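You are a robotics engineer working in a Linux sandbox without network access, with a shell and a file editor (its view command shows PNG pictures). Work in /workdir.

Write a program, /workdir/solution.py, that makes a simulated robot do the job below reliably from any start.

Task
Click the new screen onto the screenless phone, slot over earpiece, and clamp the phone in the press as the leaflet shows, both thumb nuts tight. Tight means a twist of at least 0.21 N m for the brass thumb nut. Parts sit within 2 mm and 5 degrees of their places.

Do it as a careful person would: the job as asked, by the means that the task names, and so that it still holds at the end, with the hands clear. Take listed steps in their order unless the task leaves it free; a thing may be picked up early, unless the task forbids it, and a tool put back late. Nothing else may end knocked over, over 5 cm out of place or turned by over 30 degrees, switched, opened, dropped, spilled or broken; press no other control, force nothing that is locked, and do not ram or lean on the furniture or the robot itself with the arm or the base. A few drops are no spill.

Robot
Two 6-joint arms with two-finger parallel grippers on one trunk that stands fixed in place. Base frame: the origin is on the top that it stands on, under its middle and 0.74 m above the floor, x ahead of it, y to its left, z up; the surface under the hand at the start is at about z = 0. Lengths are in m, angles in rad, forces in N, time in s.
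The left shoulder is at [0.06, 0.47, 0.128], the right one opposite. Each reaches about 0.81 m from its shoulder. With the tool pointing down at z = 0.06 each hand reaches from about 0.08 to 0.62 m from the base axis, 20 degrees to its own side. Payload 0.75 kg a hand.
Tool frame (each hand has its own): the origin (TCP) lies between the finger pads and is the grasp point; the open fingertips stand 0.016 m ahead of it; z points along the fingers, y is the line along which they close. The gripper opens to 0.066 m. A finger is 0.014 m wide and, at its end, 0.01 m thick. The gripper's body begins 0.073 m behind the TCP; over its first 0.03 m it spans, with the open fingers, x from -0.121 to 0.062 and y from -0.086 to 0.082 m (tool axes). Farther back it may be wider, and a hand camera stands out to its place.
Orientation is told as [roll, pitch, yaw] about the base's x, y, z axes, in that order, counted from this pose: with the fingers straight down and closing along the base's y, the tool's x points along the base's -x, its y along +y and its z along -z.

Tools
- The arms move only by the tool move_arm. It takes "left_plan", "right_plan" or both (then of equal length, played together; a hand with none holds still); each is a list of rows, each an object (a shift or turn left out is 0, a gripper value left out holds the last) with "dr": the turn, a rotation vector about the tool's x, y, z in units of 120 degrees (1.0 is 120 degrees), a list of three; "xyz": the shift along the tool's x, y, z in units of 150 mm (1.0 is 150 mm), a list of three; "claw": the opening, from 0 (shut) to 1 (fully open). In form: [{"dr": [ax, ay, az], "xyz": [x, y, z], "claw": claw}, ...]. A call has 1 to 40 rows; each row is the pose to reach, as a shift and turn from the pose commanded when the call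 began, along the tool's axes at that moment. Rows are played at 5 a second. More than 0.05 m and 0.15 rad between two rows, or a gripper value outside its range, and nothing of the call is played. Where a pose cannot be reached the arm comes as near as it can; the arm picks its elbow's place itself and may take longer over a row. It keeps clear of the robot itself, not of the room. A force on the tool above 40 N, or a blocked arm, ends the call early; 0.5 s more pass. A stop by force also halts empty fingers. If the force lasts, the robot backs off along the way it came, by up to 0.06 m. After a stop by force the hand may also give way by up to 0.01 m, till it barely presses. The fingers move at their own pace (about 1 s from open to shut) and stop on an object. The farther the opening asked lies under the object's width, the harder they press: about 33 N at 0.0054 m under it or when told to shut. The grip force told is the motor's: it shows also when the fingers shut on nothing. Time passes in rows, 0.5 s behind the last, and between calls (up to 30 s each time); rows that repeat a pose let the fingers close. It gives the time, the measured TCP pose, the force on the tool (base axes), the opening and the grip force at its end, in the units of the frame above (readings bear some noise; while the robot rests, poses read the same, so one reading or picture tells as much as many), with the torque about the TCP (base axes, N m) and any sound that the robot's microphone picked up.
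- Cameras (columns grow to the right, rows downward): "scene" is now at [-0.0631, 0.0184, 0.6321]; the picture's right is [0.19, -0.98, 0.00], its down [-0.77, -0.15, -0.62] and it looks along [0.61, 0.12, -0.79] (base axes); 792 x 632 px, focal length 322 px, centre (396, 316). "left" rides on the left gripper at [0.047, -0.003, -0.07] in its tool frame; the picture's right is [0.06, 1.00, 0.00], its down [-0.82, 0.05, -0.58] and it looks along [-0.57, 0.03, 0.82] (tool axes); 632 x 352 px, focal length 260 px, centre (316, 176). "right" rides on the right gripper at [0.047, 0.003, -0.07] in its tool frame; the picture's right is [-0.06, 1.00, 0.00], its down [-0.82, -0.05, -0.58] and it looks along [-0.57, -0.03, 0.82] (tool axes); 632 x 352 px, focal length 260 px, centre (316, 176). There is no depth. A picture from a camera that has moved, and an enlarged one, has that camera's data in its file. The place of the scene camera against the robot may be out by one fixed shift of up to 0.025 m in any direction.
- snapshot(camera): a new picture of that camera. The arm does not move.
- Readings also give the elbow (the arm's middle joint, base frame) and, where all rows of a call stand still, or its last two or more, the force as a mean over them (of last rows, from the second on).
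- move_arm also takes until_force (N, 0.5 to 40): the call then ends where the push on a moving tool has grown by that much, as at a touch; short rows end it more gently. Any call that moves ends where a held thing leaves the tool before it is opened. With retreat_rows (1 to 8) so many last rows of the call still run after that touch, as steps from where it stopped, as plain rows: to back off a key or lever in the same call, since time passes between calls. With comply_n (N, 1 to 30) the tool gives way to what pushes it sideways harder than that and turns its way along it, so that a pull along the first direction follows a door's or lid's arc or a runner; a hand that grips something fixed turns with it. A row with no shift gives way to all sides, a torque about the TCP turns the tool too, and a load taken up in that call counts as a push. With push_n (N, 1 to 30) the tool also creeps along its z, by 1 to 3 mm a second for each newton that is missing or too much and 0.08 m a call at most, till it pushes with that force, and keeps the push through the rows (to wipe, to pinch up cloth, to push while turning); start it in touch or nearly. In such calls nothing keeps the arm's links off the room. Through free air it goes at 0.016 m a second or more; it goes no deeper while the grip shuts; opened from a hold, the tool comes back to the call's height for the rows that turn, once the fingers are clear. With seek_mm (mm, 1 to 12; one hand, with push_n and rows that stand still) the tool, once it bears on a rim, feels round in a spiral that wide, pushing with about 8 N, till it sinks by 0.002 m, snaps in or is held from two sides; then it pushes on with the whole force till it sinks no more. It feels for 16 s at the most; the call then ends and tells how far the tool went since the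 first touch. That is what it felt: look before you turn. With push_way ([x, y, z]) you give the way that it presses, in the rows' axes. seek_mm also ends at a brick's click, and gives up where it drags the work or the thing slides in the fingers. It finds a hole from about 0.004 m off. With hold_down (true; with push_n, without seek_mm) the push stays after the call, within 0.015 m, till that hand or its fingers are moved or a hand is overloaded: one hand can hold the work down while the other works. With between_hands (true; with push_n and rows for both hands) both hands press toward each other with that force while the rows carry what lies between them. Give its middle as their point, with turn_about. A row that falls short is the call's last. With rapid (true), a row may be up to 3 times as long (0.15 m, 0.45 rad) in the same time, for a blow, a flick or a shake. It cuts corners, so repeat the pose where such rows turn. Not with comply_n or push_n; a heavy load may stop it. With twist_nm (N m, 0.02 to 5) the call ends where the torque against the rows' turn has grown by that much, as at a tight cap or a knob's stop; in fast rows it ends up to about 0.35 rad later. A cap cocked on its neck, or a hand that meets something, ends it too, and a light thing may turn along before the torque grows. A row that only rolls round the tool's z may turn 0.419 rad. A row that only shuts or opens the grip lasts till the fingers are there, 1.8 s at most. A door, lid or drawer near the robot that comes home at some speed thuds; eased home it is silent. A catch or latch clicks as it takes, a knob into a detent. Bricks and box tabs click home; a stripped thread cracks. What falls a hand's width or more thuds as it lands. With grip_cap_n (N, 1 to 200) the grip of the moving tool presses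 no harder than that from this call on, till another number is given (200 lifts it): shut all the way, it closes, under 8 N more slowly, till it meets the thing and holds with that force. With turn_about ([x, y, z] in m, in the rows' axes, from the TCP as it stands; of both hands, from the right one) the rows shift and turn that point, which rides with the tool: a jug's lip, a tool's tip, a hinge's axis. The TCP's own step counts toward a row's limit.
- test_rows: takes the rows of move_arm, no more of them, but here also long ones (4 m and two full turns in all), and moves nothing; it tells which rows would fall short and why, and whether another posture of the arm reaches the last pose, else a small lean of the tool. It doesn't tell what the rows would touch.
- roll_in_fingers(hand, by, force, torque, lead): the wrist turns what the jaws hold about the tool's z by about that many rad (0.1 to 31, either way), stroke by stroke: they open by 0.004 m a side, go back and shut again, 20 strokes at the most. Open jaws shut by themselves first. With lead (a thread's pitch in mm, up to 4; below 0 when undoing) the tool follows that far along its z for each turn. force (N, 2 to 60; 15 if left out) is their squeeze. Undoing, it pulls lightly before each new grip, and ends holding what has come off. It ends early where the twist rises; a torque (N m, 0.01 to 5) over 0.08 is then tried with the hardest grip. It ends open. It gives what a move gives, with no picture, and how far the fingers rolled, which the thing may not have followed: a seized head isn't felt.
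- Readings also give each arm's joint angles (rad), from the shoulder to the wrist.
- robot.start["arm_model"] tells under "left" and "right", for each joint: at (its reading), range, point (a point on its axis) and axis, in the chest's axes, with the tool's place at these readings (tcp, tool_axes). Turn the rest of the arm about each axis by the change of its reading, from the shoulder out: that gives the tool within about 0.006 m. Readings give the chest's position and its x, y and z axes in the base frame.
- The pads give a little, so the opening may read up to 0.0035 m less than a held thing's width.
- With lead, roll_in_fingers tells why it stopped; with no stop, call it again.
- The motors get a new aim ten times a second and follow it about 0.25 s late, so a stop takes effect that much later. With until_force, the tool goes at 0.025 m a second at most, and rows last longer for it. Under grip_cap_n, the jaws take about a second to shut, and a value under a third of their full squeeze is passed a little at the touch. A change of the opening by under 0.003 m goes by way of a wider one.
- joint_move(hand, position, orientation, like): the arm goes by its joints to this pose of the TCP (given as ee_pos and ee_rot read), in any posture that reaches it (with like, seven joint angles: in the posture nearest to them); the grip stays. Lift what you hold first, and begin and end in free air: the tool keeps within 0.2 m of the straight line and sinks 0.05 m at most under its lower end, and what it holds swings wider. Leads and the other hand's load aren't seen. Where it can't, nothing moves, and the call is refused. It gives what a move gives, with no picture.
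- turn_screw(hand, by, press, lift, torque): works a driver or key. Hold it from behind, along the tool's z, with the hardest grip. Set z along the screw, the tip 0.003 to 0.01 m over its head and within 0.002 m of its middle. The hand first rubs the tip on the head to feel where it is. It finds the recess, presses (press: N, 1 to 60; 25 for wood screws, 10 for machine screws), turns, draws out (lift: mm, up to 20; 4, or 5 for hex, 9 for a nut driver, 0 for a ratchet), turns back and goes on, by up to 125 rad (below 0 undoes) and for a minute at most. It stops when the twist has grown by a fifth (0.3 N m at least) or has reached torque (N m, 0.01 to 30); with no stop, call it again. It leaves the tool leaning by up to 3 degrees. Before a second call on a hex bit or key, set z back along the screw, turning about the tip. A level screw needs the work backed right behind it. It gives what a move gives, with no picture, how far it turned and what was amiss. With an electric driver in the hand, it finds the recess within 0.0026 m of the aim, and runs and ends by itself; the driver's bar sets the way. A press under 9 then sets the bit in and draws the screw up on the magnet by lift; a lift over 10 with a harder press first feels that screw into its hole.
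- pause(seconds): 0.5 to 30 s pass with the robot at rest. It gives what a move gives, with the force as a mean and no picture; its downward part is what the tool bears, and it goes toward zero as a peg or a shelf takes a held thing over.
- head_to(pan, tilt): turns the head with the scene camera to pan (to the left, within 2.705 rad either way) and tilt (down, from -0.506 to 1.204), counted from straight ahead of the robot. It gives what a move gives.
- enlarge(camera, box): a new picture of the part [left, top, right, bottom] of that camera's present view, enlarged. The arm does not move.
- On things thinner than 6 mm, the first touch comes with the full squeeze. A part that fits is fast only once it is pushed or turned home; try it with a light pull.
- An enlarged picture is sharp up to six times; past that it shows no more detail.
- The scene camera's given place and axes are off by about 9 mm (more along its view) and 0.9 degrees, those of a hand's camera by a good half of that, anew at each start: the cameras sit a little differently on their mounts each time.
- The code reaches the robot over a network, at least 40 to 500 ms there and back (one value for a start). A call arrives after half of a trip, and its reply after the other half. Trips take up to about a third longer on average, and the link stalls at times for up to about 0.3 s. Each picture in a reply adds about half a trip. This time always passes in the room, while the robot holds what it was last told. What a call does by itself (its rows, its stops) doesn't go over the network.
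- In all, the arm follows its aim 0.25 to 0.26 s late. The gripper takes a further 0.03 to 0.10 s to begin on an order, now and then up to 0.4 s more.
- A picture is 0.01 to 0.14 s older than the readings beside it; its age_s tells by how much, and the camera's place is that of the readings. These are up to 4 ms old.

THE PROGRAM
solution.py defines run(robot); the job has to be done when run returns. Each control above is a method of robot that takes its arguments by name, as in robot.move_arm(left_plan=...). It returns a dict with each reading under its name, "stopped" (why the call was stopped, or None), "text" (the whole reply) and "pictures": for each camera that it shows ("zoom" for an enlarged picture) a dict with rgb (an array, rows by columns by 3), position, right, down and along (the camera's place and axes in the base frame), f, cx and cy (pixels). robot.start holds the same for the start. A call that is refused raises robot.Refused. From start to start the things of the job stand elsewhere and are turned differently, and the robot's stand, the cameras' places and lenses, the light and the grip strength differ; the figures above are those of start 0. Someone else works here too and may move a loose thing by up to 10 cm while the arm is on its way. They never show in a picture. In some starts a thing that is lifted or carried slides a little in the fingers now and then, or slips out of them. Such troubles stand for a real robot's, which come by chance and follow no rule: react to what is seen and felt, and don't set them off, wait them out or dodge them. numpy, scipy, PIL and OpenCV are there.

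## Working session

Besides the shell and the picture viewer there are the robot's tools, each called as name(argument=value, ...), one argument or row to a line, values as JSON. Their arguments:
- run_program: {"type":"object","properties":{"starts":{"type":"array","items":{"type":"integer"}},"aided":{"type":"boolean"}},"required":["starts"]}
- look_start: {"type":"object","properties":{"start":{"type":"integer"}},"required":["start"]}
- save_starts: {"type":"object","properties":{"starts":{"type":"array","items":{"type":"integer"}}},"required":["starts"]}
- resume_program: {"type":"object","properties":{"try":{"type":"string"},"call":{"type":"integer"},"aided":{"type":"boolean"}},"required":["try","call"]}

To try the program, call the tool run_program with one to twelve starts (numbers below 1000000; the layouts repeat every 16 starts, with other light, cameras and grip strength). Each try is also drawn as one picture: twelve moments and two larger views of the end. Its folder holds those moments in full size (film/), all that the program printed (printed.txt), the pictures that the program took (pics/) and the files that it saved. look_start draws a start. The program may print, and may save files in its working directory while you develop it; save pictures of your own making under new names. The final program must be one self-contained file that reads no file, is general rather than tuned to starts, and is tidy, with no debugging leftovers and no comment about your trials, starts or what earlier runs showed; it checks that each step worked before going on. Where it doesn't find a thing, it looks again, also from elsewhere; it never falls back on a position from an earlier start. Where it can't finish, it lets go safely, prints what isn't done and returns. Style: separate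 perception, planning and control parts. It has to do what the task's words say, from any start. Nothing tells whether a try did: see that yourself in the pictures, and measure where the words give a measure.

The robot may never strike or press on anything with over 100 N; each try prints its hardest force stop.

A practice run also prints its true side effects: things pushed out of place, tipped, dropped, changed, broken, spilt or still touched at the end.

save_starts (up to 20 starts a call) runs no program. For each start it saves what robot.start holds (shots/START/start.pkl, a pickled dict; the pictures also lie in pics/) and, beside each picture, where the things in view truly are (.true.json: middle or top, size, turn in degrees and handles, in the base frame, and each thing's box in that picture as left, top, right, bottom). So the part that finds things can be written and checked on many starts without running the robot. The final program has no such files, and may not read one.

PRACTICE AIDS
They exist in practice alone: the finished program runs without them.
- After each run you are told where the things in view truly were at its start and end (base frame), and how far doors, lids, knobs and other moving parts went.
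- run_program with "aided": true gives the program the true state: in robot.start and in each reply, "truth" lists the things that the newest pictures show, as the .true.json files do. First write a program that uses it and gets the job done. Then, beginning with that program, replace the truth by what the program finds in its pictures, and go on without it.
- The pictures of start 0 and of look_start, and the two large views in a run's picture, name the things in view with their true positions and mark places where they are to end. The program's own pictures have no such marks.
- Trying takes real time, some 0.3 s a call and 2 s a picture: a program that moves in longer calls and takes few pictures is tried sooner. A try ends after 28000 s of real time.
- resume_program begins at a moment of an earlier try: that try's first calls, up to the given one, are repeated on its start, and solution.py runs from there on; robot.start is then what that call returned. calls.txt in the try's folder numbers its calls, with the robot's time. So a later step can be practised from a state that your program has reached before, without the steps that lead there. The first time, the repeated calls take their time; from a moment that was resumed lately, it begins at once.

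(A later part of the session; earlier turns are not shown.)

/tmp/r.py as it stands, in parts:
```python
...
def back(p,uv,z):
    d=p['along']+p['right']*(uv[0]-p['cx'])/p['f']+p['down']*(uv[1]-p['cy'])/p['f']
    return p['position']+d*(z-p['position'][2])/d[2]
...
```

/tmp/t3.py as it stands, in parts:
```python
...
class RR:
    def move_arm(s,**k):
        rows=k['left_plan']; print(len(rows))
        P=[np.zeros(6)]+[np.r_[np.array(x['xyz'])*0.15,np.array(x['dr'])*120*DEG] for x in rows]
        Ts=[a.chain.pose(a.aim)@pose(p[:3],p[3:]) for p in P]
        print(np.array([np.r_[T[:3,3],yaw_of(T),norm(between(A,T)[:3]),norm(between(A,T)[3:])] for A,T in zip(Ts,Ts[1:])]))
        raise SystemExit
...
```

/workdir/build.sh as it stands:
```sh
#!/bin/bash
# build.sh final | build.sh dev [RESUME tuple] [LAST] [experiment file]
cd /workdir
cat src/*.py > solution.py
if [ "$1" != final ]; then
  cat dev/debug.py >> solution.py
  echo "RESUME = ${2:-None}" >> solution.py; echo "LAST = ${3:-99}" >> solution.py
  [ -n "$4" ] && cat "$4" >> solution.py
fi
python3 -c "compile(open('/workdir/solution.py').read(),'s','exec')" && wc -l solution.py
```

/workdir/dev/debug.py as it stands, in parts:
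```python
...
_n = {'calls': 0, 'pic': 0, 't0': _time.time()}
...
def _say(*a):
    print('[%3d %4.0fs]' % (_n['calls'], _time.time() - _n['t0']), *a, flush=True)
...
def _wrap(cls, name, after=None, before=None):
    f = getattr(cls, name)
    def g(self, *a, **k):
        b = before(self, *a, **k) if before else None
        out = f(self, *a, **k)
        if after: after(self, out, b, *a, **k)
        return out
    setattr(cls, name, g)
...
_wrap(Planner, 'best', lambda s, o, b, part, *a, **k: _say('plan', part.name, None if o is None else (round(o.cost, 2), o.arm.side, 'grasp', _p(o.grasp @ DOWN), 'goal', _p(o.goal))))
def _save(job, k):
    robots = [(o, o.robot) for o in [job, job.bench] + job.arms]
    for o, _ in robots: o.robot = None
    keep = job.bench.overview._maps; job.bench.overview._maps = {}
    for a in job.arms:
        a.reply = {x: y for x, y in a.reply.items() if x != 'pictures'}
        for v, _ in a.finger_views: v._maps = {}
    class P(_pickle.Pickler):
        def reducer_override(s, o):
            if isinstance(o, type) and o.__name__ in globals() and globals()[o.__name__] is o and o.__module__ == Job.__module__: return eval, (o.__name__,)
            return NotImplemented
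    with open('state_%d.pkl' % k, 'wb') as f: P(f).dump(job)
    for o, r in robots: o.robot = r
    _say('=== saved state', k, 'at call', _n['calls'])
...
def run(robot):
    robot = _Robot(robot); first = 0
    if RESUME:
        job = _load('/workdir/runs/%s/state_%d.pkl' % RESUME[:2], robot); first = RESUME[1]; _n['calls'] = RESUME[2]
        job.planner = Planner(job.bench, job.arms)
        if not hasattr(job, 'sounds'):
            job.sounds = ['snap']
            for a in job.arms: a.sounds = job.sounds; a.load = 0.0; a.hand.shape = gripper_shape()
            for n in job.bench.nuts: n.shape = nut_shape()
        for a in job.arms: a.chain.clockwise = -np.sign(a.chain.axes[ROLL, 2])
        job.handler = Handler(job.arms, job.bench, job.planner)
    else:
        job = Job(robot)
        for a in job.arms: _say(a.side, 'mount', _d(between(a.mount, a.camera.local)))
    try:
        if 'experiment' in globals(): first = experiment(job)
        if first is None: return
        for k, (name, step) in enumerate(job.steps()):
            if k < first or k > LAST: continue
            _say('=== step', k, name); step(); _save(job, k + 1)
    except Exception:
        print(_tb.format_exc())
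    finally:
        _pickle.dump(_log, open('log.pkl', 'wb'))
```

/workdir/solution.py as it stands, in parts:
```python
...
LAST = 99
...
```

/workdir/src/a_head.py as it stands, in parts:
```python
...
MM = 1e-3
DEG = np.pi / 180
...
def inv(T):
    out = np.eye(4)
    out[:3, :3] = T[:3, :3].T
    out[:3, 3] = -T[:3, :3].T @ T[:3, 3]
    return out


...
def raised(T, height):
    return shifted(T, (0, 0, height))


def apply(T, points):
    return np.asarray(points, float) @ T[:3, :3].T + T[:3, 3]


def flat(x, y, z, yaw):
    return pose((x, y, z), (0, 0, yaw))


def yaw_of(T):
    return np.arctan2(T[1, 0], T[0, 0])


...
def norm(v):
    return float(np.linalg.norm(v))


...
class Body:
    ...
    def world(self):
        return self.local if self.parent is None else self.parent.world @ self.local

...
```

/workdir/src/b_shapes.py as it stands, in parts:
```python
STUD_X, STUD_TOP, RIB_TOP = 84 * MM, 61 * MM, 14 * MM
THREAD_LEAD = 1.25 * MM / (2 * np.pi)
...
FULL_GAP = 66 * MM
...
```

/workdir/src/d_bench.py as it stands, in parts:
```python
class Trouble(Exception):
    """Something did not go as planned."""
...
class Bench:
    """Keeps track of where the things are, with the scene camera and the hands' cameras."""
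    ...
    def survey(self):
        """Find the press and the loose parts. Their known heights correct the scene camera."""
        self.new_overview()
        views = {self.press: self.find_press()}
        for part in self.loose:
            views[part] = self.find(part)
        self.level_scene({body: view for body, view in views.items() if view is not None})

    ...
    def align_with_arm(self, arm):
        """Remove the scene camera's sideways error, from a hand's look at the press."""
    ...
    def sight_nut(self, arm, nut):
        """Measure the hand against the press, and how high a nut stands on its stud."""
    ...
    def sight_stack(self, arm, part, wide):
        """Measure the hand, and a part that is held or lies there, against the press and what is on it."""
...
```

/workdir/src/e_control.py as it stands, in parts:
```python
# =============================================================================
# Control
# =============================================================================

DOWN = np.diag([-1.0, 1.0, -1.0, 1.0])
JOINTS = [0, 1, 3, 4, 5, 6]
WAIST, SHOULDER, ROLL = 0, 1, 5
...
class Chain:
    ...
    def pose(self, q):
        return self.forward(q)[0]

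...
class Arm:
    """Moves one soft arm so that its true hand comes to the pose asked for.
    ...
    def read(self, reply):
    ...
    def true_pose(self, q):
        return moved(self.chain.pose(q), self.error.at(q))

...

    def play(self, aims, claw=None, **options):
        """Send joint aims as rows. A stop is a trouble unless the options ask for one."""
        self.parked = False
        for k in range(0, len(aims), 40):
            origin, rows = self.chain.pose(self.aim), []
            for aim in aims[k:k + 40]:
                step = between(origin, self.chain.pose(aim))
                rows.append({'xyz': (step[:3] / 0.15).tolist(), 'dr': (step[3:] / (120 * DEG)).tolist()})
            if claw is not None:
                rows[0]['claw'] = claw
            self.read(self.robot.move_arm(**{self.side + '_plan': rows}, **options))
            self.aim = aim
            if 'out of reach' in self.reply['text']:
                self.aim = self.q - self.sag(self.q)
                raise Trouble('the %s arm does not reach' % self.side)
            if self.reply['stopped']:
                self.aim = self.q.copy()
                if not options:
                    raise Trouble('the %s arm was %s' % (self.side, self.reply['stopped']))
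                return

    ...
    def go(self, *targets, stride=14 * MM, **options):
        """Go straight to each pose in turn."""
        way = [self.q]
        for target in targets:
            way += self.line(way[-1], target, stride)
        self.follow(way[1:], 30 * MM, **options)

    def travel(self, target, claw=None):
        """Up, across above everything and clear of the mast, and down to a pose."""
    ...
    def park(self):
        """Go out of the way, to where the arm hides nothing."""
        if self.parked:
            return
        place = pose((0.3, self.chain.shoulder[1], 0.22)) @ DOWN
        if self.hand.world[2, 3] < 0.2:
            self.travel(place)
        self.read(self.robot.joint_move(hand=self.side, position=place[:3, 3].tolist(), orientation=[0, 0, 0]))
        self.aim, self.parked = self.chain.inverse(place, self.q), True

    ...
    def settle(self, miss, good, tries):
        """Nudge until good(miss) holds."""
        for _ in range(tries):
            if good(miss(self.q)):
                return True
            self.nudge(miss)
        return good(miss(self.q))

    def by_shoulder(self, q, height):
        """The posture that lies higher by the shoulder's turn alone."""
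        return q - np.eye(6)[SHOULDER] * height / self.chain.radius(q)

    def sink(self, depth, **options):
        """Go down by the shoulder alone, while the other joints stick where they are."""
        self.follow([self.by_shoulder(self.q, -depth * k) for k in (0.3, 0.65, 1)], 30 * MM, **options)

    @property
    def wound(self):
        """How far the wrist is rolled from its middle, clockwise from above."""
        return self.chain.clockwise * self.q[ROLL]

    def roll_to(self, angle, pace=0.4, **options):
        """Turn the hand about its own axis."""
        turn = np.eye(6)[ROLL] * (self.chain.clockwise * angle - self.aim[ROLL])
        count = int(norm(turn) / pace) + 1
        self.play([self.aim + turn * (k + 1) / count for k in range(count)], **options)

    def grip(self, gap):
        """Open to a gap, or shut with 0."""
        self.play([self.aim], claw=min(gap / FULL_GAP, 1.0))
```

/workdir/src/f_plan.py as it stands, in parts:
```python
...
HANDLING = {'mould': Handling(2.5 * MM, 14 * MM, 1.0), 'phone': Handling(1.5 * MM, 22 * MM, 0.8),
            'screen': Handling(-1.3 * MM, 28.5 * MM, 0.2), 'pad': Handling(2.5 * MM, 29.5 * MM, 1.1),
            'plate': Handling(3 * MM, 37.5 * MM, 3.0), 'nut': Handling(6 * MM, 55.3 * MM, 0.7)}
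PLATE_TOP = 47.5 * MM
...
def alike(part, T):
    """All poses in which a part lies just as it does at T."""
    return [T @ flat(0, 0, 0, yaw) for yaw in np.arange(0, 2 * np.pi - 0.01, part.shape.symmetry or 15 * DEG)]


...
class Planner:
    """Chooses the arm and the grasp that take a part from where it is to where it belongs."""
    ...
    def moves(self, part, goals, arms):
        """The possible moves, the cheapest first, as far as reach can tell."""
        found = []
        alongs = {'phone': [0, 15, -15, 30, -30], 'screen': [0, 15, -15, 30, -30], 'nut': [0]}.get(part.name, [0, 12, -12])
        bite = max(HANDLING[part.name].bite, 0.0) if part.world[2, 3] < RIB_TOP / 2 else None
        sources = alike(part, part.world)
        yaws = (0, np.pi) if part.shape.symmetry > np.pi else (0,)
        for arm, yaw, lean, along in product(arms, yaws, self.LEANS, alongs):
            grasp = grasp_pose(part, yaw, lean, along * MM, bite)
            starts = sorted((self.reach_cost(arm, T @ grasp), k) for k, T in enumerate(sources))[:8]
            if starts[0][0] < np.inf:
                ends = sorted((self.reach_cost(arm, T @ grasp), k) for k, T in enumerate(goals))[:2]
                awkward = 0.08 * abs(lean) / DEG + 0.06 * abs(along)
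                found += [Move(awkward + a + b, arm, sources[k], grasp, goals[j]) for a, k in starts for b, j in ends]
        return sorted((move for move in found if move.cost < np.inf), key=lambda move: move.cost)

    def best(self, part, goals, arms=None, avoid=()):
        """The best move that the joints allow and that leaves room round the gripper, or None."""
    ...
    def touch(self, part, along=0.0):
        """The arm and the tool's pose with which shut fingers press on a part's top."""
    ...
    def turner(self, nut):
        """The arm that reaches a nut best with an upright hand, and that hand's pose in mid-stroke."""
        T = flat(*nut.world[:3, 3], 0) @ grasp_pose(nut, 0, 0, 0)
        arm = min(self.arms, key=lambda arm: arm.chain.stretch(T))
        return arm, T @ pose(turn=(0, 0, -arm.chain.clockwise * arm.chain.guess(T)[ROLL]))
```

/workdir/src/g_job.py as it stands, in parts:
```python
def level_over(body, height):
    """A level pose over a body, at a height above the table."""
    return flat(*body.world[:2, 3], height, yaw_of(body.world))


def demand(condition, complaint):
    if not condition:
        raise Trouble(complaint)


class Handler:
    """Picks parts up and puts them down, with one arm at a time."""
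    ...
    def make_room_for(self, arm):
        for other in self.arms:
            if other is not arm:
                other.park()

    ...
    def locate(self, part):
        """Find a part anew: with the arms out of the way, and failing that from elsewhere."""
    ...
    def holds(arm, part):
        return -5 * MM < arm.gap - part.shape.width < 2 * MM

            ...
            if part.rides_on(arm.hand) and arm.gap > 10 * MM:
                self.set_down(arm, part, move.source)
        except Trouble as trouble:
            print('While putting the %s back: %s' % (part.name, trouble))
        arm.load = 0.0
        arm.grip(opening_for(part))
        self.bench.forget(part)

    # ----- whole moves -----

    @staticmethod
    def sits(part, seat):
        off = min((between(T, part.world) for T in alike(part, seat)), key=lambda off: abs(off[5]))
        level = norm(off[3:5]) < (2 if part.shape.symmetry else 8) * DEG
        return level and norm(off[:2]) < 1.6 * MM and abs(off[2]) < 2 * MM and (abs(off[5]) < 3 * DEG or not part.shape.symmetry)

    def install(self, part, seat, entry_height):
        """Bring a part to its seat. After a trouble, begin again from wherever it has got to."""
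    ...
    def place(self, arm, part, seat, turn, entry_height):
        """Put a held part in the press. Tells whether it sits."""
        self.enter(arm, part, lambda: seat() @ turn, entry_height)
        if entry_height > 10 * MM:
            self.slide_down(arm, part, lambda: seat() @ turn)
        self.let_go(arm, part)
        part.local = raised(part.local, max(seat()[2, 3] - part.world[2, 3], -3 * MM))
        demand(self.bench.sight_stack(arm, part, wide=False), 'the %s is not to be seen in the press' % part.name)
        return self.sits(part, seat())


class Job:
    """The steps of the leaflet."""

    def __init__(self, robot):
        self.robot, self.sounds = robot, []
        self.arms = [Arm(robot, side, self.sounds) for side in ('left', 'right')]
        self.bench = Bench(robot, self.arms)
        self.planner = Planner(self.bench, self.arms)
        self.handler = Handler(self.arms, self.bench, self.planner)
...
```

```bash
cd /workdir && python3 - <<'EOF'
import re
s=open('src/g_job.py').read()
i=s.index('class Job:')
head=s[:i]
head=head.replace('''def level_over(body, height):''','''# =============================================================================
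# The job
# =============================================================================

def level_over(body, height):''',1)

head=head.replace('''    # ----- whole moves -----
''','''    # ----- pressing -----

    def press_on(self, part, along, done=lambda: False):
        """Press on a part in the press with shut fingers, harder and harder until done() holds."""
        arm, T = self.planner.touch(part, along)
        self.make_room_for(arm)
        arm.travel(raised(T, 15 * MM), claw=0.0)
        demand(self.bench.sight_stack(arm, part, wide=False), 'the %s is not to be seen in the press' % part.name)
        arm.go(raised(T, 3 * MM))
        arm.settle(lambda q: (arm.true_pose(q) - T)[:2, 3], lambda m: norm(m) < 2 * MM, 2)
        for depth in (10 * MM, 13 * MM):
            arm.sink(depth, rest=False)
            if done():
                break
        arm.go(raised(T, 30 * MM))
        demand(self.bench.sight_stack(arm, part, wide=False), 'the %s is not to be seen in the press' % part.name)

    def press_home(self, part, seat):
        """Press on the higher end of a part that hangs on the studs. Tells whether it sits then."""
        for _ in range(2):
            if self.sits(part, seat) or norm((part.world - seat)[:2, 3]) > 3 * MM or part.world[2, 3] > STUD_TOP - 5 * MM:
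                break
            self.press_on(part, 45 * MM * np.clip(part.world[2, 0] / (2 * DEG), -1, 1))
        return self.sits(part, seat)

    # ----- whole moves -----
''')
head=head.replace('''        demand(self.bench.sight_stack(arm, part, wide=False), 'the %s is not to be seen in the press' % part.name)
        return self.sits(part, seat())
''','''        demand(self.bench.sight_stack(arm, part, wide=False), 'the %s is not to be seen in the press' % part.name)
        return self.press_home(part, seat()) if entry_height > 10 * MM else self.sits(part, seat())
''')

tail='''class Turner:
    """Runs the nuts down their studs and tightens them, by strokes of the wrist."""

    STROKE, SMALL_STEP, FINE_STEP = 4.7, 0.17, 0.025
    WRIST_STIFFNESS, WRIST_PLAY = 8.5, 0.006
    BEARING, TIGHT, FIRM = 0.2, 0.28, 0.36
    ROOM, SEEN_DOWN = 0.55 * MM, 2.8 * MM

    def __init__(self, bench, planner, handler):
        self.bench, self.planner, self.handler = bench, planner, handler

    def on_stud(self, k, height):
        return level_over(self.bench.press, height) @ pose((k * STUD_X, 0, 0))

    def stand_upright(self, nut, height):
        nut.local = self.on_stud(np.sign(apply(inv(self.bench.press.world), nut.world[:3, 3])[0]), height)

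    def seen_height(self, arm, nut):
        """How high the pictures show a nut above the plate."""
        counted = nut.local
        seen = self.bench.sight_nut(arm, nut)
        height, nut.local = nut.world[2, 3] - PLATE_TOP, counted
        demand(seen, 'a nut is not on its stud')
        return height

    def centre_on(self, arm, nut):
        """Set the wrist's own axis on the nut's."""
        def miss(q):
            T = arm.true_pose(q)
            return np.r_[(apply(T, (0, 0, 13 * MM)) - apply(nut.world, (0, 0, 8.8 * MM))) * (1, 1, 0.4), 0.04 * T[:2, 2]]

        arm.settle(miss, lambda m: np.abs(m).max() < 0.6 * MM, 6)

    def go_to(self, nut, look=True):
        """Bring open fingers round a nut on its stud."""
        arm, T = self.planner.turner(nut)
        if norm((arm.hand.world - T)[:3, 3]) > 5 * MM:
            self.handler.make_room_for(arm)
            arm.travel(raised(T, 20 * MM), claw=40 * MM / FULL_GAP)
            if look:
                self.seen_height(arm, nut)
            arm.go(T, stride=6 * MM)
        self.centre_on(arm, nut)
        return arm

    def twist(self, arm):
        """The twist on the nut, from the wrist's reading and from how far it trails its aim."""
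        return (arm.reply[arm.side + '_torque'][2] + self.WRIST_STIFFNESS * (arm.roll_lag - self.WRIST_PLAY)) / 2

    def release(self, arm, nut, start):
        turned = arm.wound - start
        arm.roll_to(arm.wound)
        arm.grip(37 * MM)
        nut.local = raised(nut.local, -turned * THREAD_LEAD)

    def spin(self, arm, nut, angle):
        """Turn a free nut, clockwise or back. Tells whether it ran all the way."""
        count = int(np.ceil(abs(angle) / self.STROKE))
        for k in range(count):
            arm.roll_to(-angle / count / 2)
            arm.grip(0)
            demand(self.handler.holds(arm, nut), 'the fingers missed a nut')
            arm.roll_to(angle / count / 2, twist_nm=self.BEARING)
            stopped = arm.reply['stopped']
            self.release(arm, nut, -angle / count / 2)
            if stopped or k % 2 or k == count - 1:
                arm.roll_to(0)
                self.centre_on(arm, nut)
            if stopped:
                return False
        return True

    def run_down(self, nut):
        """Run a nut that lies on its thread down until it is just short of the plate."""
        self.stand_upright(nut, HANDLING['nut'].seat)
        arm = self.go_to(nut)
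        for _ in range(4):
            free = self.spin(arm, nut, (nut.world[2, 3] - PLATE_TOP - self.ROOM) / THREAD_LEAD)
            height = self.seen_height(arm, nut)
            if height < self.SEEN_DOWN:
                self.stand_upright(nut, PLATE_TOP + self.ROOM)
                return
            self.stand_upright(nut, PLATE_TOP + height - 1 * MM)
            self.centre_on(arm, nut)
            if not free:
                self.spin(arm, nut, -np.pi)
        raise Trouble('a nut does not run down')

    def turn_on(self, nut, angle, look):
        """Turn a nut on in small steps, and firmly once it bears. Gives the greatest twist."""
        arm = self.go_to(nut, look)
        aim = start = -angle / 2
        arm.roll_to(start)
        arm.grip(0)
        demand(self.handler.holds(arm, nut), 'the fingers missed a nut')
        twists = [0.0]
        while max(twists) < self.BEARING and aim < angle / 2 - self.FINE_STEP:
            aim += min(self.SMALL_STEP, angle / 2 - aim)
            arm.roll_to(aim)
            twists.append(self.twist(arm))
        while self.BEARING <= max(twists) < self.FIRM and aim < angle / 2 + 0.5:
            aim += self.FINE_STEP
            arm.roll_to(aim)
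            twists.append(self.twist(arm))
        self.release(arm, nut, start)
        self.stand_upright(nut, max(nut.world[2, 3], PLATE_TOP - 0.5 * MM))
        return max(twists)

    def tighten(self, nuts):
        """Turn the nuts by turns, so that the plate stays level, until each withstands the twist."""
        loose = list(nuts)
        for lap in range(20):
            angle = 4 * self.SMALL_STEP if len(loose) > 1 and lap < 10 else 12 * self.SMALL_STEP
            loose = [nut for nut in loose if self.turn_on(nut, angle, look=lap % 4 == 3) < self.TIGHT]
            if not loose:
                loose = [nut for nut in nuts if self.turn_on(nut, self.FINE_STEP * 2, look=False) < self.TIGHT]
            if not loose:
                return
        raise Trouble('a nut does not come tight')


class Job:
    """The steps of the leaflet."""

    def __init__(self, robot):
        self.robot, self.sounds = robot, []
        self.arms = [Arm(robot, side, self.sounds) for side in ('left', 'right')]
        self.bench = Bench(robot, self.arms)
        self.planner = Planner(self.bench, self.arms)
        self.handler = Handler(self.arms, self.bench, self.planner)
        self.turner = Turner(self.bench, self.planner, self.handler)

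    def get_ready(self):
        bench = self.bench
        self.handler.make_room_for(None)
        bench.survey()
        x, y = bench.press.world[:2, 3]
        for arm, beside, height in [(self.arms[0], 0.13, 0.16), (self.arms[1], -0.13, 0.16), (self.arms[0], 0.09, 0.2)]:
            self.handler.make_room_for(arm)
            arm.travel(flat(x, y + beside, height, -np.sign(beside) * np.pi / 2) @ DOWN)
            if bench.align_with_arm(arm):
                return
        raise Trouble('the hand cameras do not find the press')

    def hang_on_studs(self, part):
        height = HANDLING[part.name].seat
        self.handler.install(part, lambda: level_over(self.bench.press, height), STUD_TOP - height)

    def fit_mould(self):
        self.hang_on_studs(self.bench.mould)

    def fit_phone(self):
        mould = self.bench.mould
        turn = flat(0, 0, 0, 0 if np.sin(yaw_of(mould.world)) < 0 else np.pi)
        self.handler.install(self.bench.phone, lambda: level_over(mould, HANDLING['phone'].seat) @ turn, 4 * MM)

    def lay_screen(self):
        self.handler.install(self.bench.screen, lambda: level_over(self.bench.phone, HANDLING['screen'].seat + 1 * MM), 0.5 * MM)

    def clicked(self):
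        return [sound for sound in self.sounds if sound in ('snap', 'pop')][-1:] == ['snap']

    def click_screen(self):
        screen = self.bench.screen
        for _ in range(3):
            for along in (0, 35 * MM, -35 * MM):
                self.handler.press_on(screen, along, self.clicked)
                if self.clicked():
                    return
            print('Trying again: the screen does not click.')
            self.bench.stack.remove(screen)
            self.lay_screen()
        raise Trouble('the screen does not click')

    def fit_pad(self):
        self.hang_on_studs(self.bench.pad)

    def fit_plate(self):
        self.hang_on_studs(self.bench.plate)

    def pair_nuts(self):
        """Each nut with the stud that it is brought to most easily."""
        for nut in self.bench.nuts:
            if nut not in self.bench.known:
                self.handler.locate(nut)

        def cost(nut, k):
            move = self.planner.best(nut, alike(nut, self.turner.on_stud(k, HANDLING['nut'].seat)))
            return 20 if move is None else move.cost

        return min((list(zip(self.bench.nuts, sides)) for sides in ((1, -1), (-1, 1))),
                   key=lambda pairs: sum(cost(*pair) for pair in pairs))

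    def fit_nuts(self):
        height = HANDLING['nut'].seat
        for nut, k in self.pair_nuts():
            self.handler.install(nut, lambda: self.turner.on_stud(k, height), STUD_TOP - height)
            self.turner.run_down(nut)

    def tighten_nuts(self):
        self.turner.tighten(self.bench.nuts)

    def steps(self):
        return [('look at the bench', self.get_ready), ('put the mould on the studs', self.fit_mould),
                ('lay the phone in the mould', self.fit_phone), ('lay the screen on the phone', self.lay_screen),
                ('click the screen on', self.click_screen), ('lay the pad on', self.fit_pad),
                ('lay the plate on', self.fit_plate), ('run the nuts down', self.fit_nuts),
                ('tighten the nuts', self.tighten_nuts)]

    def withdraw(self):
        """Open the fingers and take the hands away."""
        for arm in self.arms:
            try:
                if not arm.parked:
                    arm.grip(max(arm.gap + 7 * MM, 40 * MM))
                arm.park()
            except Trouble as trouble:
                print('While withdrawing: %s.' % trouble)


def run(robot):
    job = Job(robot)
    steps = job.steps()
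    for k, (_, step) in enumerate(steps):
        try:
            step()
        except Trouble as trouble:
            print('Stopped: %s. Not done: %s.' % (trouble, ', '.join(name for name, _ in steps[k:])))
            break
    job.withdraw()
'''
open('src/g_job.py','w').write(head+tail)

s=open('src/e_control.py').read()
s=s.replace('''    def roll_to(self, angle''','''    @property
    def roll_lag(self):
        """How far the wrist's roll trails its aim, clockwise from above."""
        return self.chain.clockwise * self.aim[ROLL] - self.wound

    def roll_to(self, angle''')
s=s.replace('''            self.read(self.robot.move_arm(**{self.side + '_plan': rows}, **options))
''','''            self.command(self.robot.move_arm, **{self.side + '_plan': rows}, **options)
''')
s=s.replace('''        self.read(self.robot.joint_move(hand=self.side, position=place[:3, 3].tolist(), orientation=[0, 0, 0]))
''','''        self.command(self.robot.joint_move, hand=self.side, position=place[:3, 3].tolist(), orientation=[0, 0, 0])
''')
s=s.replace('''    def play(self, aims''','''    def command(self, control, **arguments):
        try:
            self.read(control(**arguments))
        except self.robot.Refused as refusal:
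            raise Trouble('the %s arm refused a move (%s)' % (self.side, refusal))

    def play(self, aims''')
open('src/e_control.py','w').write(s)

s=open('src/f_plan.py').read()
s=s.replace('''        bite = max(HANDLING[part.name].bite, 0.0) if part.world[2, 3] < RIB_TOP / 2 else None
''','''        on_ribs = abs(part.world[2, 3] - RIB_TOP) < RIB_TOP / 2
        bite = None if on_ribs else max(HANDLING[part.name].bite, 0.5 * MM)
''')
open('src/f_plan.py','w').write(s)

s=open('dev/debug.py').read()
s=s.replace('''        job.handler = Handler(job.arms, job.bench, job.planner)
''','''        job.handler = Handler(job.arms, job.bench, job.planner)
        job.turner = Turner(job.bench, job.planner, job.handler)
''')
s=s.replace('''            _say('=== step', k, name); step(); _save(job, k + 1)
    except Exception:
        print(_tb.format_exc())
''','''            _say('=== step', k, name); step(); _save(job, k + 1)
        if LAST > 50: job.withdraw()
    except Trouble:
        print(_tb.format_exc()); job.withdraw()
    except Exception:
        print(_tb.format_exc())
''')
s=s.replace('''    finally:
''','''    finally:
        print('SOUNDS', job.sounds, 'calls', _n['calls'], 'real %.0f' % (_time.time() - _n['t0']))
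''')
s=s.replace('''def _save(job, k):''','''_wrap(Turner, 'twist', lambda s, o, b, arm: _say('      twist %.2f wound %.3f lag %.3f Tz %.2f' % (o, arm.wound, arm.roll_lag, arm.reply[arm.side + '_torque'][2])))
_wrap(Turner, 'turn_on', lambda s, o, b, nut, *a, **k: _say('TURN', s.bench.nuts.index(nut), a, '%.2f' % o, 'z %.2f' % (nut.world[2, 3] * 1e3)))
def _save(job, k):''')
open('dev/debug.py','w').write(s)
EOF
./build.sh dev None 99
```

```text
2013 solution.py
```

run_program(
  starts=[1,2,3,4],
)

```text
start 1: the program ran to its end; ended at 1121 s after 722 calls; force stops 0; side effects: none; picture: runs/029_start1/film.png
truly, at the start (base frame, m): green phone mould middle [0.186, 0.068, 0.006], turned 131.0 degrees; screenless pink phone middle [0.263, -0.263, 0.018], turned -93.0 degrees; black press pad middle [0.241, 0.3, 0.018], turned -92.0 degrees; red pressure plate middle [0.323, 0.297, 0.019], turned -92.0 degrees; new white screen middle [0.348, -0.268, 0.015], turned -93.0 degrees; brass thumb nut middle [0.072, -0.18, 0.008], turned -164.0 degrees; brass thumb nut middle [0.252, -0.158, 0.008], turned 43.0 degrees; grey screen mat middle [0.339, -0.29, 0.007], turned -93.0 degrees; screen press leaflet middle [0.57, 0.109, 0.133], turned -101.0 degrees; grey press mat middle [0.239, 0.3, 0.007], turned -92.0 degrees
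truly, at the end (base frame, m): green phone mould middle [0.32, 0.009, 0.02], turned 90.0 degrees; screenless pink phone middle [0.32, 0.009, 0.025], turned -90.0 degrees; black press pad middle [0.32, 0.009, 0.033], turned -90.0 degrees; red pressure plate middle [0.319, 0.01, 0.042], turned -90.0 degrees; new white screen middle [0.32, 0.009, 0.028], turned -90.0 degrees; brass thumb nut middle [0.32, -0.074, 0.055], turned 105.0 degrees; brass thumb nut middle [0.32, 0.094, 0.055], turned -26.0 degrees; grey press mat middle [0.239, 0.3, 0.007], turned -92.0 degrees; grey screen mat middle [0.339, -0.29, 0.007], turned -93.0 degrees
 0.27 gap 29.2
[709 2392s]       twist 0.26 wound 0.090 lag 0.035 Tz 0.27
[710 2394s]     l roll_to/turn_on 1 rows; at (321.0 93.6 68.4 | -0.2 0.1 -61.5) lag [-1.7  3.8 -3.4  3.6  1.6 30.2] F [-0.6, -0.7, -0.1] Tz 0.23 gap 29.1
[710 2394s]       twist 0.21 wound 0.121 lag 0.029 Tz 0.23
[711 2396s]     l roll_to/turn_on 1 rows; at (321.0 93.6 68.4 | -0.1 0.1 -63.0) lag [-0.8  3.3 -2.5  1.4  0.5 31.9] F [0.0, -0.2, 0.1] Tz 0.21 gap 29.1
[711 2396s]       twist 0.21 wound 0.144 lag 0.031 Tz 0.21
[712 2399s]     l roll_to/turn_on 1 rows; at (320.9 94.0 68.4 | -0.2 0.2 -64.9) lag [-1.8  3.1 -2.2  3.   2.  21.3] F [-1.1, 1.1, -0.2] Tz 0.14 gap 28.7
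[712 2399s]       twist 0.13 wound 0.180 lag 0.020 Tz 0.14
[713 2400s]     l roll_to/turn_on 1 rows; at (321.0 93.6 68.4 | -0.2 0.2 -66.8) lag [-1.5  3.9 -3.5  2.9  1.8 13.7] F [0.9, -0.5, 0.8] Tz 0.04 gap 28.6
[713 2400s]       twist 0.05 wound 0.212 lag 0.013 Tz 0.04
[714 2402s]     l roll_to/turn_on 1 rows; at (321.0 93.6 68.4 | -0.1 0.2 -67.3) lag [-0.6  3.5 -2.8  0.7  0.9 31.3] F [0.0, -0.2, -0.3] Tz 0.22 gap 28.6
[714 2402s]       twist 0.21 wound 0.220 lag 0.030 Tz 0.22
[715 2405s]     l roll_to/turn_on 1 rows; at (320.9 93.9 68.4 | -0.2 0.3 -68.7) lag [-1.4  3.8 -3.2  2.2  3.  31. ] F [0.3, -0.8, 0.4] Tz 0.22 gap 28.6
[715 2405s]       twist 0.21 wound 0.245 lag 0.030 Tz 0.22
[716 2407s]     l roll_to/turn_on 1 rows; at (321.0 93.7 68.3 | -0.2 0.2 -69.8) lag [-1.6  3.  -1.9  2.7  0.1 35.7] F [-1.6, -0.9, 2.8] Tz 0.28 gap 28.6
[716 2407s]       twist 0.26 wound 0.265 lag 0.035 Tz 0.28
[717 2409s]     l roll_to/turn_on 1 rows; at (321.0 93.7 68.3 | -0.2 0.2 -70.3) lag [-1.5  2.9 -1.8  2.7 -0.1 52.8] F [-0.1, 0.2, -0.1] Tz 0.36 gap 28.5
[717 2409s]       twist 0.37 wound 0.273 lag 0.052 Tz 0.36
[718 2411s]     l roll_to/release 1 rows; at (321.0 93.7 68.3 | -0.2 0.2 -70.6) lag [-1.5  2.8 -1.7  2.6 -0.3 -5.1] F [1.0, -1.0, 3.4] Tz 0.03 gap 28.5
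[719 2413s]     l grip/release 1 rows; at (321.5 93.2 68.3 | -0.1 0.0 -70.4) lag [-1.4  2.9 -1.8  1.5 -3.6  0.6] F [2.1, -0.7, -0.9] Tz 0.02 gap 37.1
[719 2413s] TURN 1 (0.05,) 0.37 z 47.41
[719 2413s] === saved state 9 at call 719
[720 2414s]     l grip/withdraw 1 rows; at (321.1 93.8 68.4 | -0.2 0.2 -70.3) lag [-1.8  2.7 -1.8  2.7  0.1  0.6] F [-0.5, 1.3, -0.2] Tz 0.0 gap 44.6
[721 2420s]     l travel 20 rows; at (300.2 469.3 220.9 | -0.2 -0.1 0.2) lag [ 0.9 -0.6 -2.6  2.9  1.6  3.8] F [-1.2, 0.0, 0.1] Tz -0.03 gap 44.6
SOUNDS ['thud', 'thud', 'snap'] calls 722 real 2422

start 2: the program ran to its end; ended at 978 s after 636 calls; force stops 0; side effects: none; picture: runs/029_start2/film.png
truly, at the start (base frame, m): green phone mould middle [0.211, -0.03, 0.018], turned -68.0 degrees; screenless pink phone middle [0.233, -0.391, 0.018], turned -75.0 degrees; black press pad middle [0.292, 0.243, 0.018], turned -113.0 degrees; red pressure plate middle [0.367, 0.211, 0.019], turned -113.0 degrees; new white screen middle [0.316, -0.369, 0.015], turned -75.0 degrees; brass thumb nut middle [0.046, -0.282, 0.008], turned -72.0 degrees; brass thumb nut middle [0.418, -0.119, 0.008], turned -144.0 degrees; grey screen mat middle [0.314, -0.393, 0.007], turned -75.0 degrees; grey press mat middle [0.29, 0.244, 0.007], turned -113.0 degrees; screen press leaflet middle [0.606, -0.125, 0.133], turned -92.0 degrees
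truly, at the end (base frame, m): green phone mould middle [0.27, -0.089, 0.02], turned -90.0 degrees; screenless pink phone middle [0.27, -0.089, 0.025], turned -90.0 degrees; black press pad middle [0.27, -0.091, 0.033], turned -90.0 degrees; red pressure plate middle [0.27, -0.089, 0.042], turned -90.0 degrees; new white screen middle [0.27, -0.089, 0.028], turned -89.0 degrees; brass thumb nut middle [0.27, -0.006, 0.055], turned 154.0 degrees; brass thumb nut middle [0.27, -0.174, 0.055], turned 144.0 degrees; grey screen mat middle [0.314, -0.393, 0.007], turned -75.0 degrees; grey press mat middle [0.29, 0.244, 0.007], turned -113.0 degrees
     twist 0.16 wound 0.174 lag 0.026 Tz 0.15
[624 2140s]     r roll_to/turn_on 1 rows; at (266.1 -169.3 69.4 | 0.0 -0.0 46.5) lag [  1.5  -0.3  -0.6  -1.3   1.7 -21.1] F [0.0, 2.0, 0.5] Tz 0.13 gap 28.5
[624 2140s]       twist 0.15 wound 0.200 lag 0.025 Tz 0.13
[625 2142s]     r roll_to/turn_on 1 rows; at (266.0 -169.3 69.4 | 0.0 0.0 44.6) lag [  1.2  -0.4  -0.4  -0.7   1.4 -14.6] F [1.0, 1.6, 0.8] Tz 0.06 gap 28.4
[625 2142s]       twist 0.08 wound 0.231 lag 0.019 Tz 0.06
[626 2144s]     r roll_to/turn_on 1 rows; at (266.0 -169.2 69.4 | 0.1 0.1 43.5) lag [  1.   -0.3  -0.5  -0.2   1.7 -20.1] F [-0.3, 1.9, 0.7] Tz 0.15 gap 28.6
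[626 2144s]       twist 0.15 wound 0.251 lag 0.024 Tz 0.15
[627 2147s]     r roll_to/turn_on 1 rows; at (266.0 -169.2 69.5 | 0.1 -0.0 42.6) lag [  1.   -1.2   0.7  -0.3  -0.2 -30. ] F [0.3, 2.1, 0.1] Tz 0.22 gap 28.6
[627 2147s]       twist 0.23 wound 0.266 lag 0.034 Tz 0.22
[628 2149s]     r roll_to/turn_on 1 rows; at (265.9 -169.2 69.5 | -0.0 0.1 41.5) lag [  1.9  -0.3  -0.5  -1.7   1.9 -34.4] F [0.1, 0.7, -0.4] Tz 0.24 gap 28.6
[628 2149s]       twist 0.26 wound 0.287 lag 0.038 Tz 0.24
[629 2152s]     r roll_to/turn_on 1 rows; at (265.9 -169.1 69.5 | -0.0 0.1 40.3) lag [  2.   -0.6  -0.2  -1.5   1.  -37.5] F [0.6, 0.6, 1.4] Tz 0.3 gap 28.6
[629 2152s]       twist 0.30 wound 0.309 lag 0.041 Tz 0.30
[630 2154s]     r roll_to/turn_on 1 rows; at (266.0 -169.1 69.5 | -0.0 0.1 39.2) lag [  1.7  -0.8   0.1  -1.3   0.2 -44.9] F [0.7, 0.8, 0.5] Tz 0.33 gap 28.6
[630 2154s]       twist 0.35 wound 0.326 lag 0.049 Tz 0.33
[631 2157s]     r roll_to/turn_on 1 rows; at (266.0 -169.1 69.6 | 0.0 0.0 37.9) lag [  1.6  -1.3   0.9  -1.1  -0.9 -46.1] F [1.3, 2.3, 0.5] Tz 0.36 gap 28.4
[631 2157s]       twist 0.37 wound 0.350 lag 0.050 Tz 0.36
[632 2160s]     r roll_to/release 1 rows; at (266.0 -169.1 69.6 | 0.0 0.0 37.6) lag [ 1.6 -1.4  1.  -1.1 -1.1  7.9] F [-0.1, 1.2, 0.6] Tz -0.05 gap 28.7
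[633 2163s]     r grip/release 1 rows; at (266.7 -169.4 69.5 | 0.0 0.0 37.8) lag [-0.5 -0.7  0.4 -1.1 -1.   3.9] F [-0.1, 0.2, -1.4] Tz 0.02 gap 37.3
[633 2163s] TURN 1 (0.05,) 0.37 z 47.22
[633 2163s] === saved state 9 at call 633
[634 2165s]     r grip/withdraw 1 rows; at (267.0 -169.6 69.5 | 0.0 0.0 37.8) lag [-1.5 -0.6  0.3 -1.1 -1.   2.9] F [-1.4, -1.3, -0.5] Tz 0.0 gap 44.5
[635 2170s]     r travel 16 rows; at (301.5 -470.8 218.3 | -0.2 0.1 -0.0) lag [ 0.   6.1  0.6 -3.1 -5.3  0.3] F [-1.1, -0.3, -0.4] Tz 0.04 gap 44.5
SOUNDS ['snap'] calls 636 real 2171

start 3: the program ran to its end; ended at 297 s after 202 calls; force stops 0; side effects: none; picture: runs/029_start3/film.png
truly, at the start (base frame, m): green phone mould middle [0.075, 0.223, 0.006], turned -112.0 degrees; screenless pink phone middle [0.271, -0.11, 0.018], turned -95.0 degrees; black press pad middle [0.392, 0.443, 0.018], turned -90.0 degrees; red pressure plate middle [0.474, 0.443, 0.019], turned -90.0 degrees; new white screen middle [0.357, -0.116, 0.015], turned -95.0 degrees; brass thumb nut middle [0.113, 0.078, 0.008], turned -27.0 degrees; brass thumb nut middle [0.351, -0.217, 0.012], turned -169.0 degrees; grey screen mat middle [0.347, -0.138, 0.007], turned -95.0 degrees; grey press mat middle [0.39, 0.443, 0.007], turned -90.0 degrees; screen press leaflet middle [0.636, 0.201, 0.133], turned -91.0 degrees
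truly, at the end (base frame, m): green phone mould middle [0.319, 0.16, 0.02], turned -90.0 degrees; screenless pink phone middle [0.319, 0.16, 0.026], turned -90.0 degrees; black press pad middle [0.32, 0.16, 0.034], turned -90.0 degrees; red pressure plate middle [0.321, 0.16, 0.043], turned -90.0 degrees; new white screen middle [0.319, 0.16, 0.029], turned -90.0 degrees; brass thumb nut middle [0.32, 0.244, 0.063], turned 1.0 degrees; brass thumb nut middle [0.351, -0.217, 0.012], turned -169.0 degrees; grey press mat middle [0.39, 0.443, 0.007], turned -90.0 degrees; grey screen mat middle [0.347, -0.138, 0.007], turned -95.0 degrees; screen press leaflet middle [0.636, 0.201, 0.133], turned -91.0 degrees
0.2 55.1 | 0.1 1.0 -135.1) in hand (0.4 0.1 -20.8 | -0.0 -0.7 0.1)
[193  800s]     l grip/let_go 1 rows; at (321.0 246.2 75.8 | 0.0 2.0 -46.0) lag [-1.7  1.1 -2.1 -0.1 -1.5 -3.5] F [0.6, -1.1, -0.6] Tz -0.01 gap 35.6
[194  802s]     l go 5 rows; at (320.9 246.1 110.4 | -0.1 2.1 -46.0) lag [-0.1  2.  -1.   1.   1.4 -0.4] F [-0.9, -0.1, -1.2] Tz 0.02 gap 35.6
[196  811s] stack nut True {'wide': False} hand moved (0.20 -0.01 0.14 | -0.14 0.01 0.07) err (0.21 2.25 0.56 | 0.31 -0.18 -4.09)
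[196  811s]        c.press:0.68/75 c.mould:1.00/11 c.screen:0.50/8 c.pad:0.97/17 c.plate:0.91/55 c.nut:0.93/78 f.press:0.83/135 f.mould:0.95/69 f.phone:0.05/22 f.screen:0.92/24 f.pad:1.00/43 f.plate:0.95/121 f.nut:0.96/60
[196  811s]        part moved (-0.33 -0.28 -0.31 | 0.38 -0.84 -0.00) in press (84.3 0.2 55.2 | 0.5 0.2 -135.1) in hand (1.9 0.3 -55.2 | 0.3 -1.7 0.4)
[197  813s]     l travel 4 rows; at (321.4 246.4 96.9 | 0.0 0.3 -40.6) lag [-1.   4.2 -4.5 -0.1  5.6 -2.1] F [0.5, -0.9, 0.2] Tz 0.01 gap 40.5
[199  828s] nut nut False {} hand moved (0.00 0.00 0.00 | 0.00 0.00 0.00) err (-0.01 2.32 0.53 | 0.31 -0.20 -4.09)
[199  828s]        c.press:0.97/69 c.mould:0.22/17 c.phone:0.00/8 c.screen:0.00/8 c.pad:0.12/18 c.plate:0.77/52 c.nut:0.35/79 f.press:0.86/135 f.mould:0.96/69 f.phone:0.05/22 f.screen:1.00/23 f.pad:1.00/43 f.plate:0.94/120 f.nut:0.89/39
[199  828s]        nut in press (84.2 0.3 55.0 | -0.1 0.0 0.0) moved (0.15 0.15 -0.44 | 0.04 -0.00 0.00)
Traceback (most recent call last):
  File "solution.py", line 2003, in run
    _say('=== step', k, name); step(); _save(job, k + 1)
                               ~~~~^^
  File "solution.py", line 1843, in fit_nuts
    self.turner.run_down(nut)
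    ~~~~~~~~~~~~~~~~~~~~^^^^^
  File "solution.py", line 1721, in run_down
    arm = self.go_to(nut)
  File "solution.py", line 1686, in go_to
    self.seen_height(arm, nut)
    ~~~~~~~~~~~~~~~~^^^^^^^^^^
  File "solution.py", line 1668, in seen_height
    demand(seen, 'a nut is not on its stud')
    ~~~~~~^^^^^^^^^^^^^^^^^^^^^^^^^^^^^^^^^^
  File "solution.py", line 1416, in demand
    raise Trouble(complaint)
<run_path>.Trouble: a nut is not on its stud

[200  831s]     l grip/withdraw 1 rows; at (321.1 246.3 97.0 | 0.0 0.3 -40.6) lag [-0.3  3.6 -4.1 -0.   5.8 -1.3] F [1.1, -1.4, -0.1] Tz 0.03 gap 47.7
[201  835s]     l travel 12 rows; at (300.0 470.9 219.9 | -0.2 -0.1 0.0) lag [-6.2 -1.4  1.4  2.9 -2.  -6.2] F [0.6, 0.2, -1.1] Tz -0.03 gap 47.7
SOUNDS ['snap'] calls 202 real 840

start 4: the program ran to its end; ended at 297 s after 167 calls; force stops 0; side effects: none; picture: runs/029_start4/film.png
truly, at the start (base frame, m): green phone mould middle [0.128, 0.184, 0.006], turned -170.0 degrees; screenless pink phone middle [0.209, -0.165, 0.018], turned -64.0 degrees; black press pad middle [0.344, 0.474, 0.018], turned -72.0 degrees; red pressure plate middle [0.422, 0.5, 0.019], turned -72.0 degrees; new white screen middle [0.286, -0.127, 0.015], turned -64.0 degrees; brass thumb nut middle [0.397, 0.147, 0.008], turned -31.0 degrees; brass thumb nut middle [0.473, 0.084, 0.008], turned -144.0 degrees; grey screen mat middle [0.288, -0.15, 0.007], turned -64.0 degrees; grey press mat middle [0.342, 0.474, 0.007], turned -72.0 degrees; screen press leaflet middle [0.645, 0.23, 0.133], turned -93.0 degrees
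truly, at the end (base frame, m): green phone mould middle [0.321, 0.16, 0.02], turned 90.0 degrees; screenless pink phone middle [0.321, 0.16, 0.026], turned -90.0 degrees; black press pad middle [0.344, 0.474, 0.018], turned -72.0 degrees; red pressure plate middle [0.422, 0.5, 0.019], turned -72.0 degrees; new white screen middle [0.364, 0.159, 0.019], turned -90.0 degrees; brass thumb nut middle [0.397, 0.147, 0.008], turned -31.0 degrees; brass thumb nut middle [0.473, 0.084, 0.008], turned -144.0 degrees; grey press mat middle [0.342, 0.474, 0.007], turned -72.0 degrees; grey screen mat middle [0.288, -0.15, 0.007], turned -64.0 degrees; screen press leaflet middle [0.645, 0.23, 0.133], turned -93.0 degrees
'(328.4 163.2 29.5 | 0.0 0.0 -89.5)')
[148  825s]     l travel 19 rows; at (324.2 185.1 102.6 | 7.3 5.3 -85.5) lag [-4.   5.3  1.5  0.2 -6.9 -1.9] F [2.2, -1.7, 0.3] Tz 0.03 gap 65.7
[149  836s] part screen False {'wide': True} hand moved (0.00 0.00 0.00 | 0.00 0.00 0.00) err (3.67 1.51 1.83 | 2.65 -1.99 -4.52)
[149  836s]        c.screen:0.56/100
[149  836s]        tip in part [-35.49   8.87  57.05]
Trying again: the screen is not where it was.
[150  837s]     l grip/back_out 1 rows; at (324.1 185.1 102.6 | 7.3 5.3 -85.5) lag [-3.7  5.1  1.7  0.2 -6.9 -1.7] F [1.1, -1.7, 0.3] Tz 0.0 gap 65.7
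[151  843s]     l travel 18 rows; at (299.9 470.0 220.2 | 0.1 0.0 0.1) lag [ 1.1 -0.4 -0.4 -1.8  1.   2.4] F [-0.2, -0.3, -0.1] Tz -0.04 gap 65.7
[161  908s] find screen True (326.6 160.6 26.6 | 7.4 5.3 -85.6) f.screen:0.11/156
[161  910s] plan screen (np.float64(2.29), 'left', 'grasp', '(-8.3 0.0 16.2 | 0.0 10.0 0.0)', 'goal', '(328.4 163.2 29.5 | 0.0 0.0 -89.5)')
[162  918s]     l travel 20 rows; at (325.1 167.2 102.2 | 7.5 15.3 -84.3) lag [-2.9  4.9 -3.4  1.3  0.5 -4.6] F [0.1, -0.1, -0.2] Tz -0.07 gap 65.7
[163  922s] part screen False {'wide': True} hand moved (0.00 0.00 0.00 | 0.00 0.00 0.00) err (3.54 1.04 3.34 | 3.11 -1.83 -3.84)
[163  922s]        c.screen:0.48/100
[163  922s]        tip in part [-20.37   8.6   59.33]
Trying again: the screen is not where it was.
[164  924s]     l grip/back_out 1 rows; at (325.1 167.2 102.3 | 7.4 15.3 -84.3) lag [-2.9  4.7 -3.6  1.3  0.8 -4.6] F [0.2, -1.5, -0.8] Tz 0.0 gap 65.7
Traceback (most recent call last):
  File "solution.py", line 2003, in run
    _say('=== step', k, name); step(); _save(job, k + 1)
                               ~~~~^^
  File "solution.py", line 1803, in lay_screen
    self.handler.install(self.bench.screen, lambda: level_over(self.bench.phone, HANDLING['screen'].seat + 1 * MM), 0.5 * MM)
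    ~~~~~~~~~~~~~~~~~~~~^^^^^^^^^^^^^^^^^^^^^^^^^^^^^^^^^^^^^^^^^^^^^^^^^^^^^^^^^^^^^^^^^^^^^^^^^^^^^^^^^^^^^^^^^^^^^^^^^^^^^
  File "solution.py", line 1633, in install
    raise Trouble('the %s does not come to its place' % part.name)
<run_path>.Trouble: the screen does not come to its place

[165  924s]     l grip/withdraw 1 rows; at (325.1 167.2 102.3 | 7.4 15.3 -84.3) lag [-2.9  4.7 -3.6  1.3  0.8 -4.6] F [1.2, -0.6, -1.1] Tz -0.03 gap 65.7
[166  928s]     l travel 19 rows; at (299.2 469.4 220.6 | 0.1 0.0 -0.0) lag [ 3.7 -2.4 -0.1 -1.8  2.8  2.9] F [0.6, 0.3, 0.1] Tz 0.04 gap 65.7
SOUNDS [] calls 167 real 929
```

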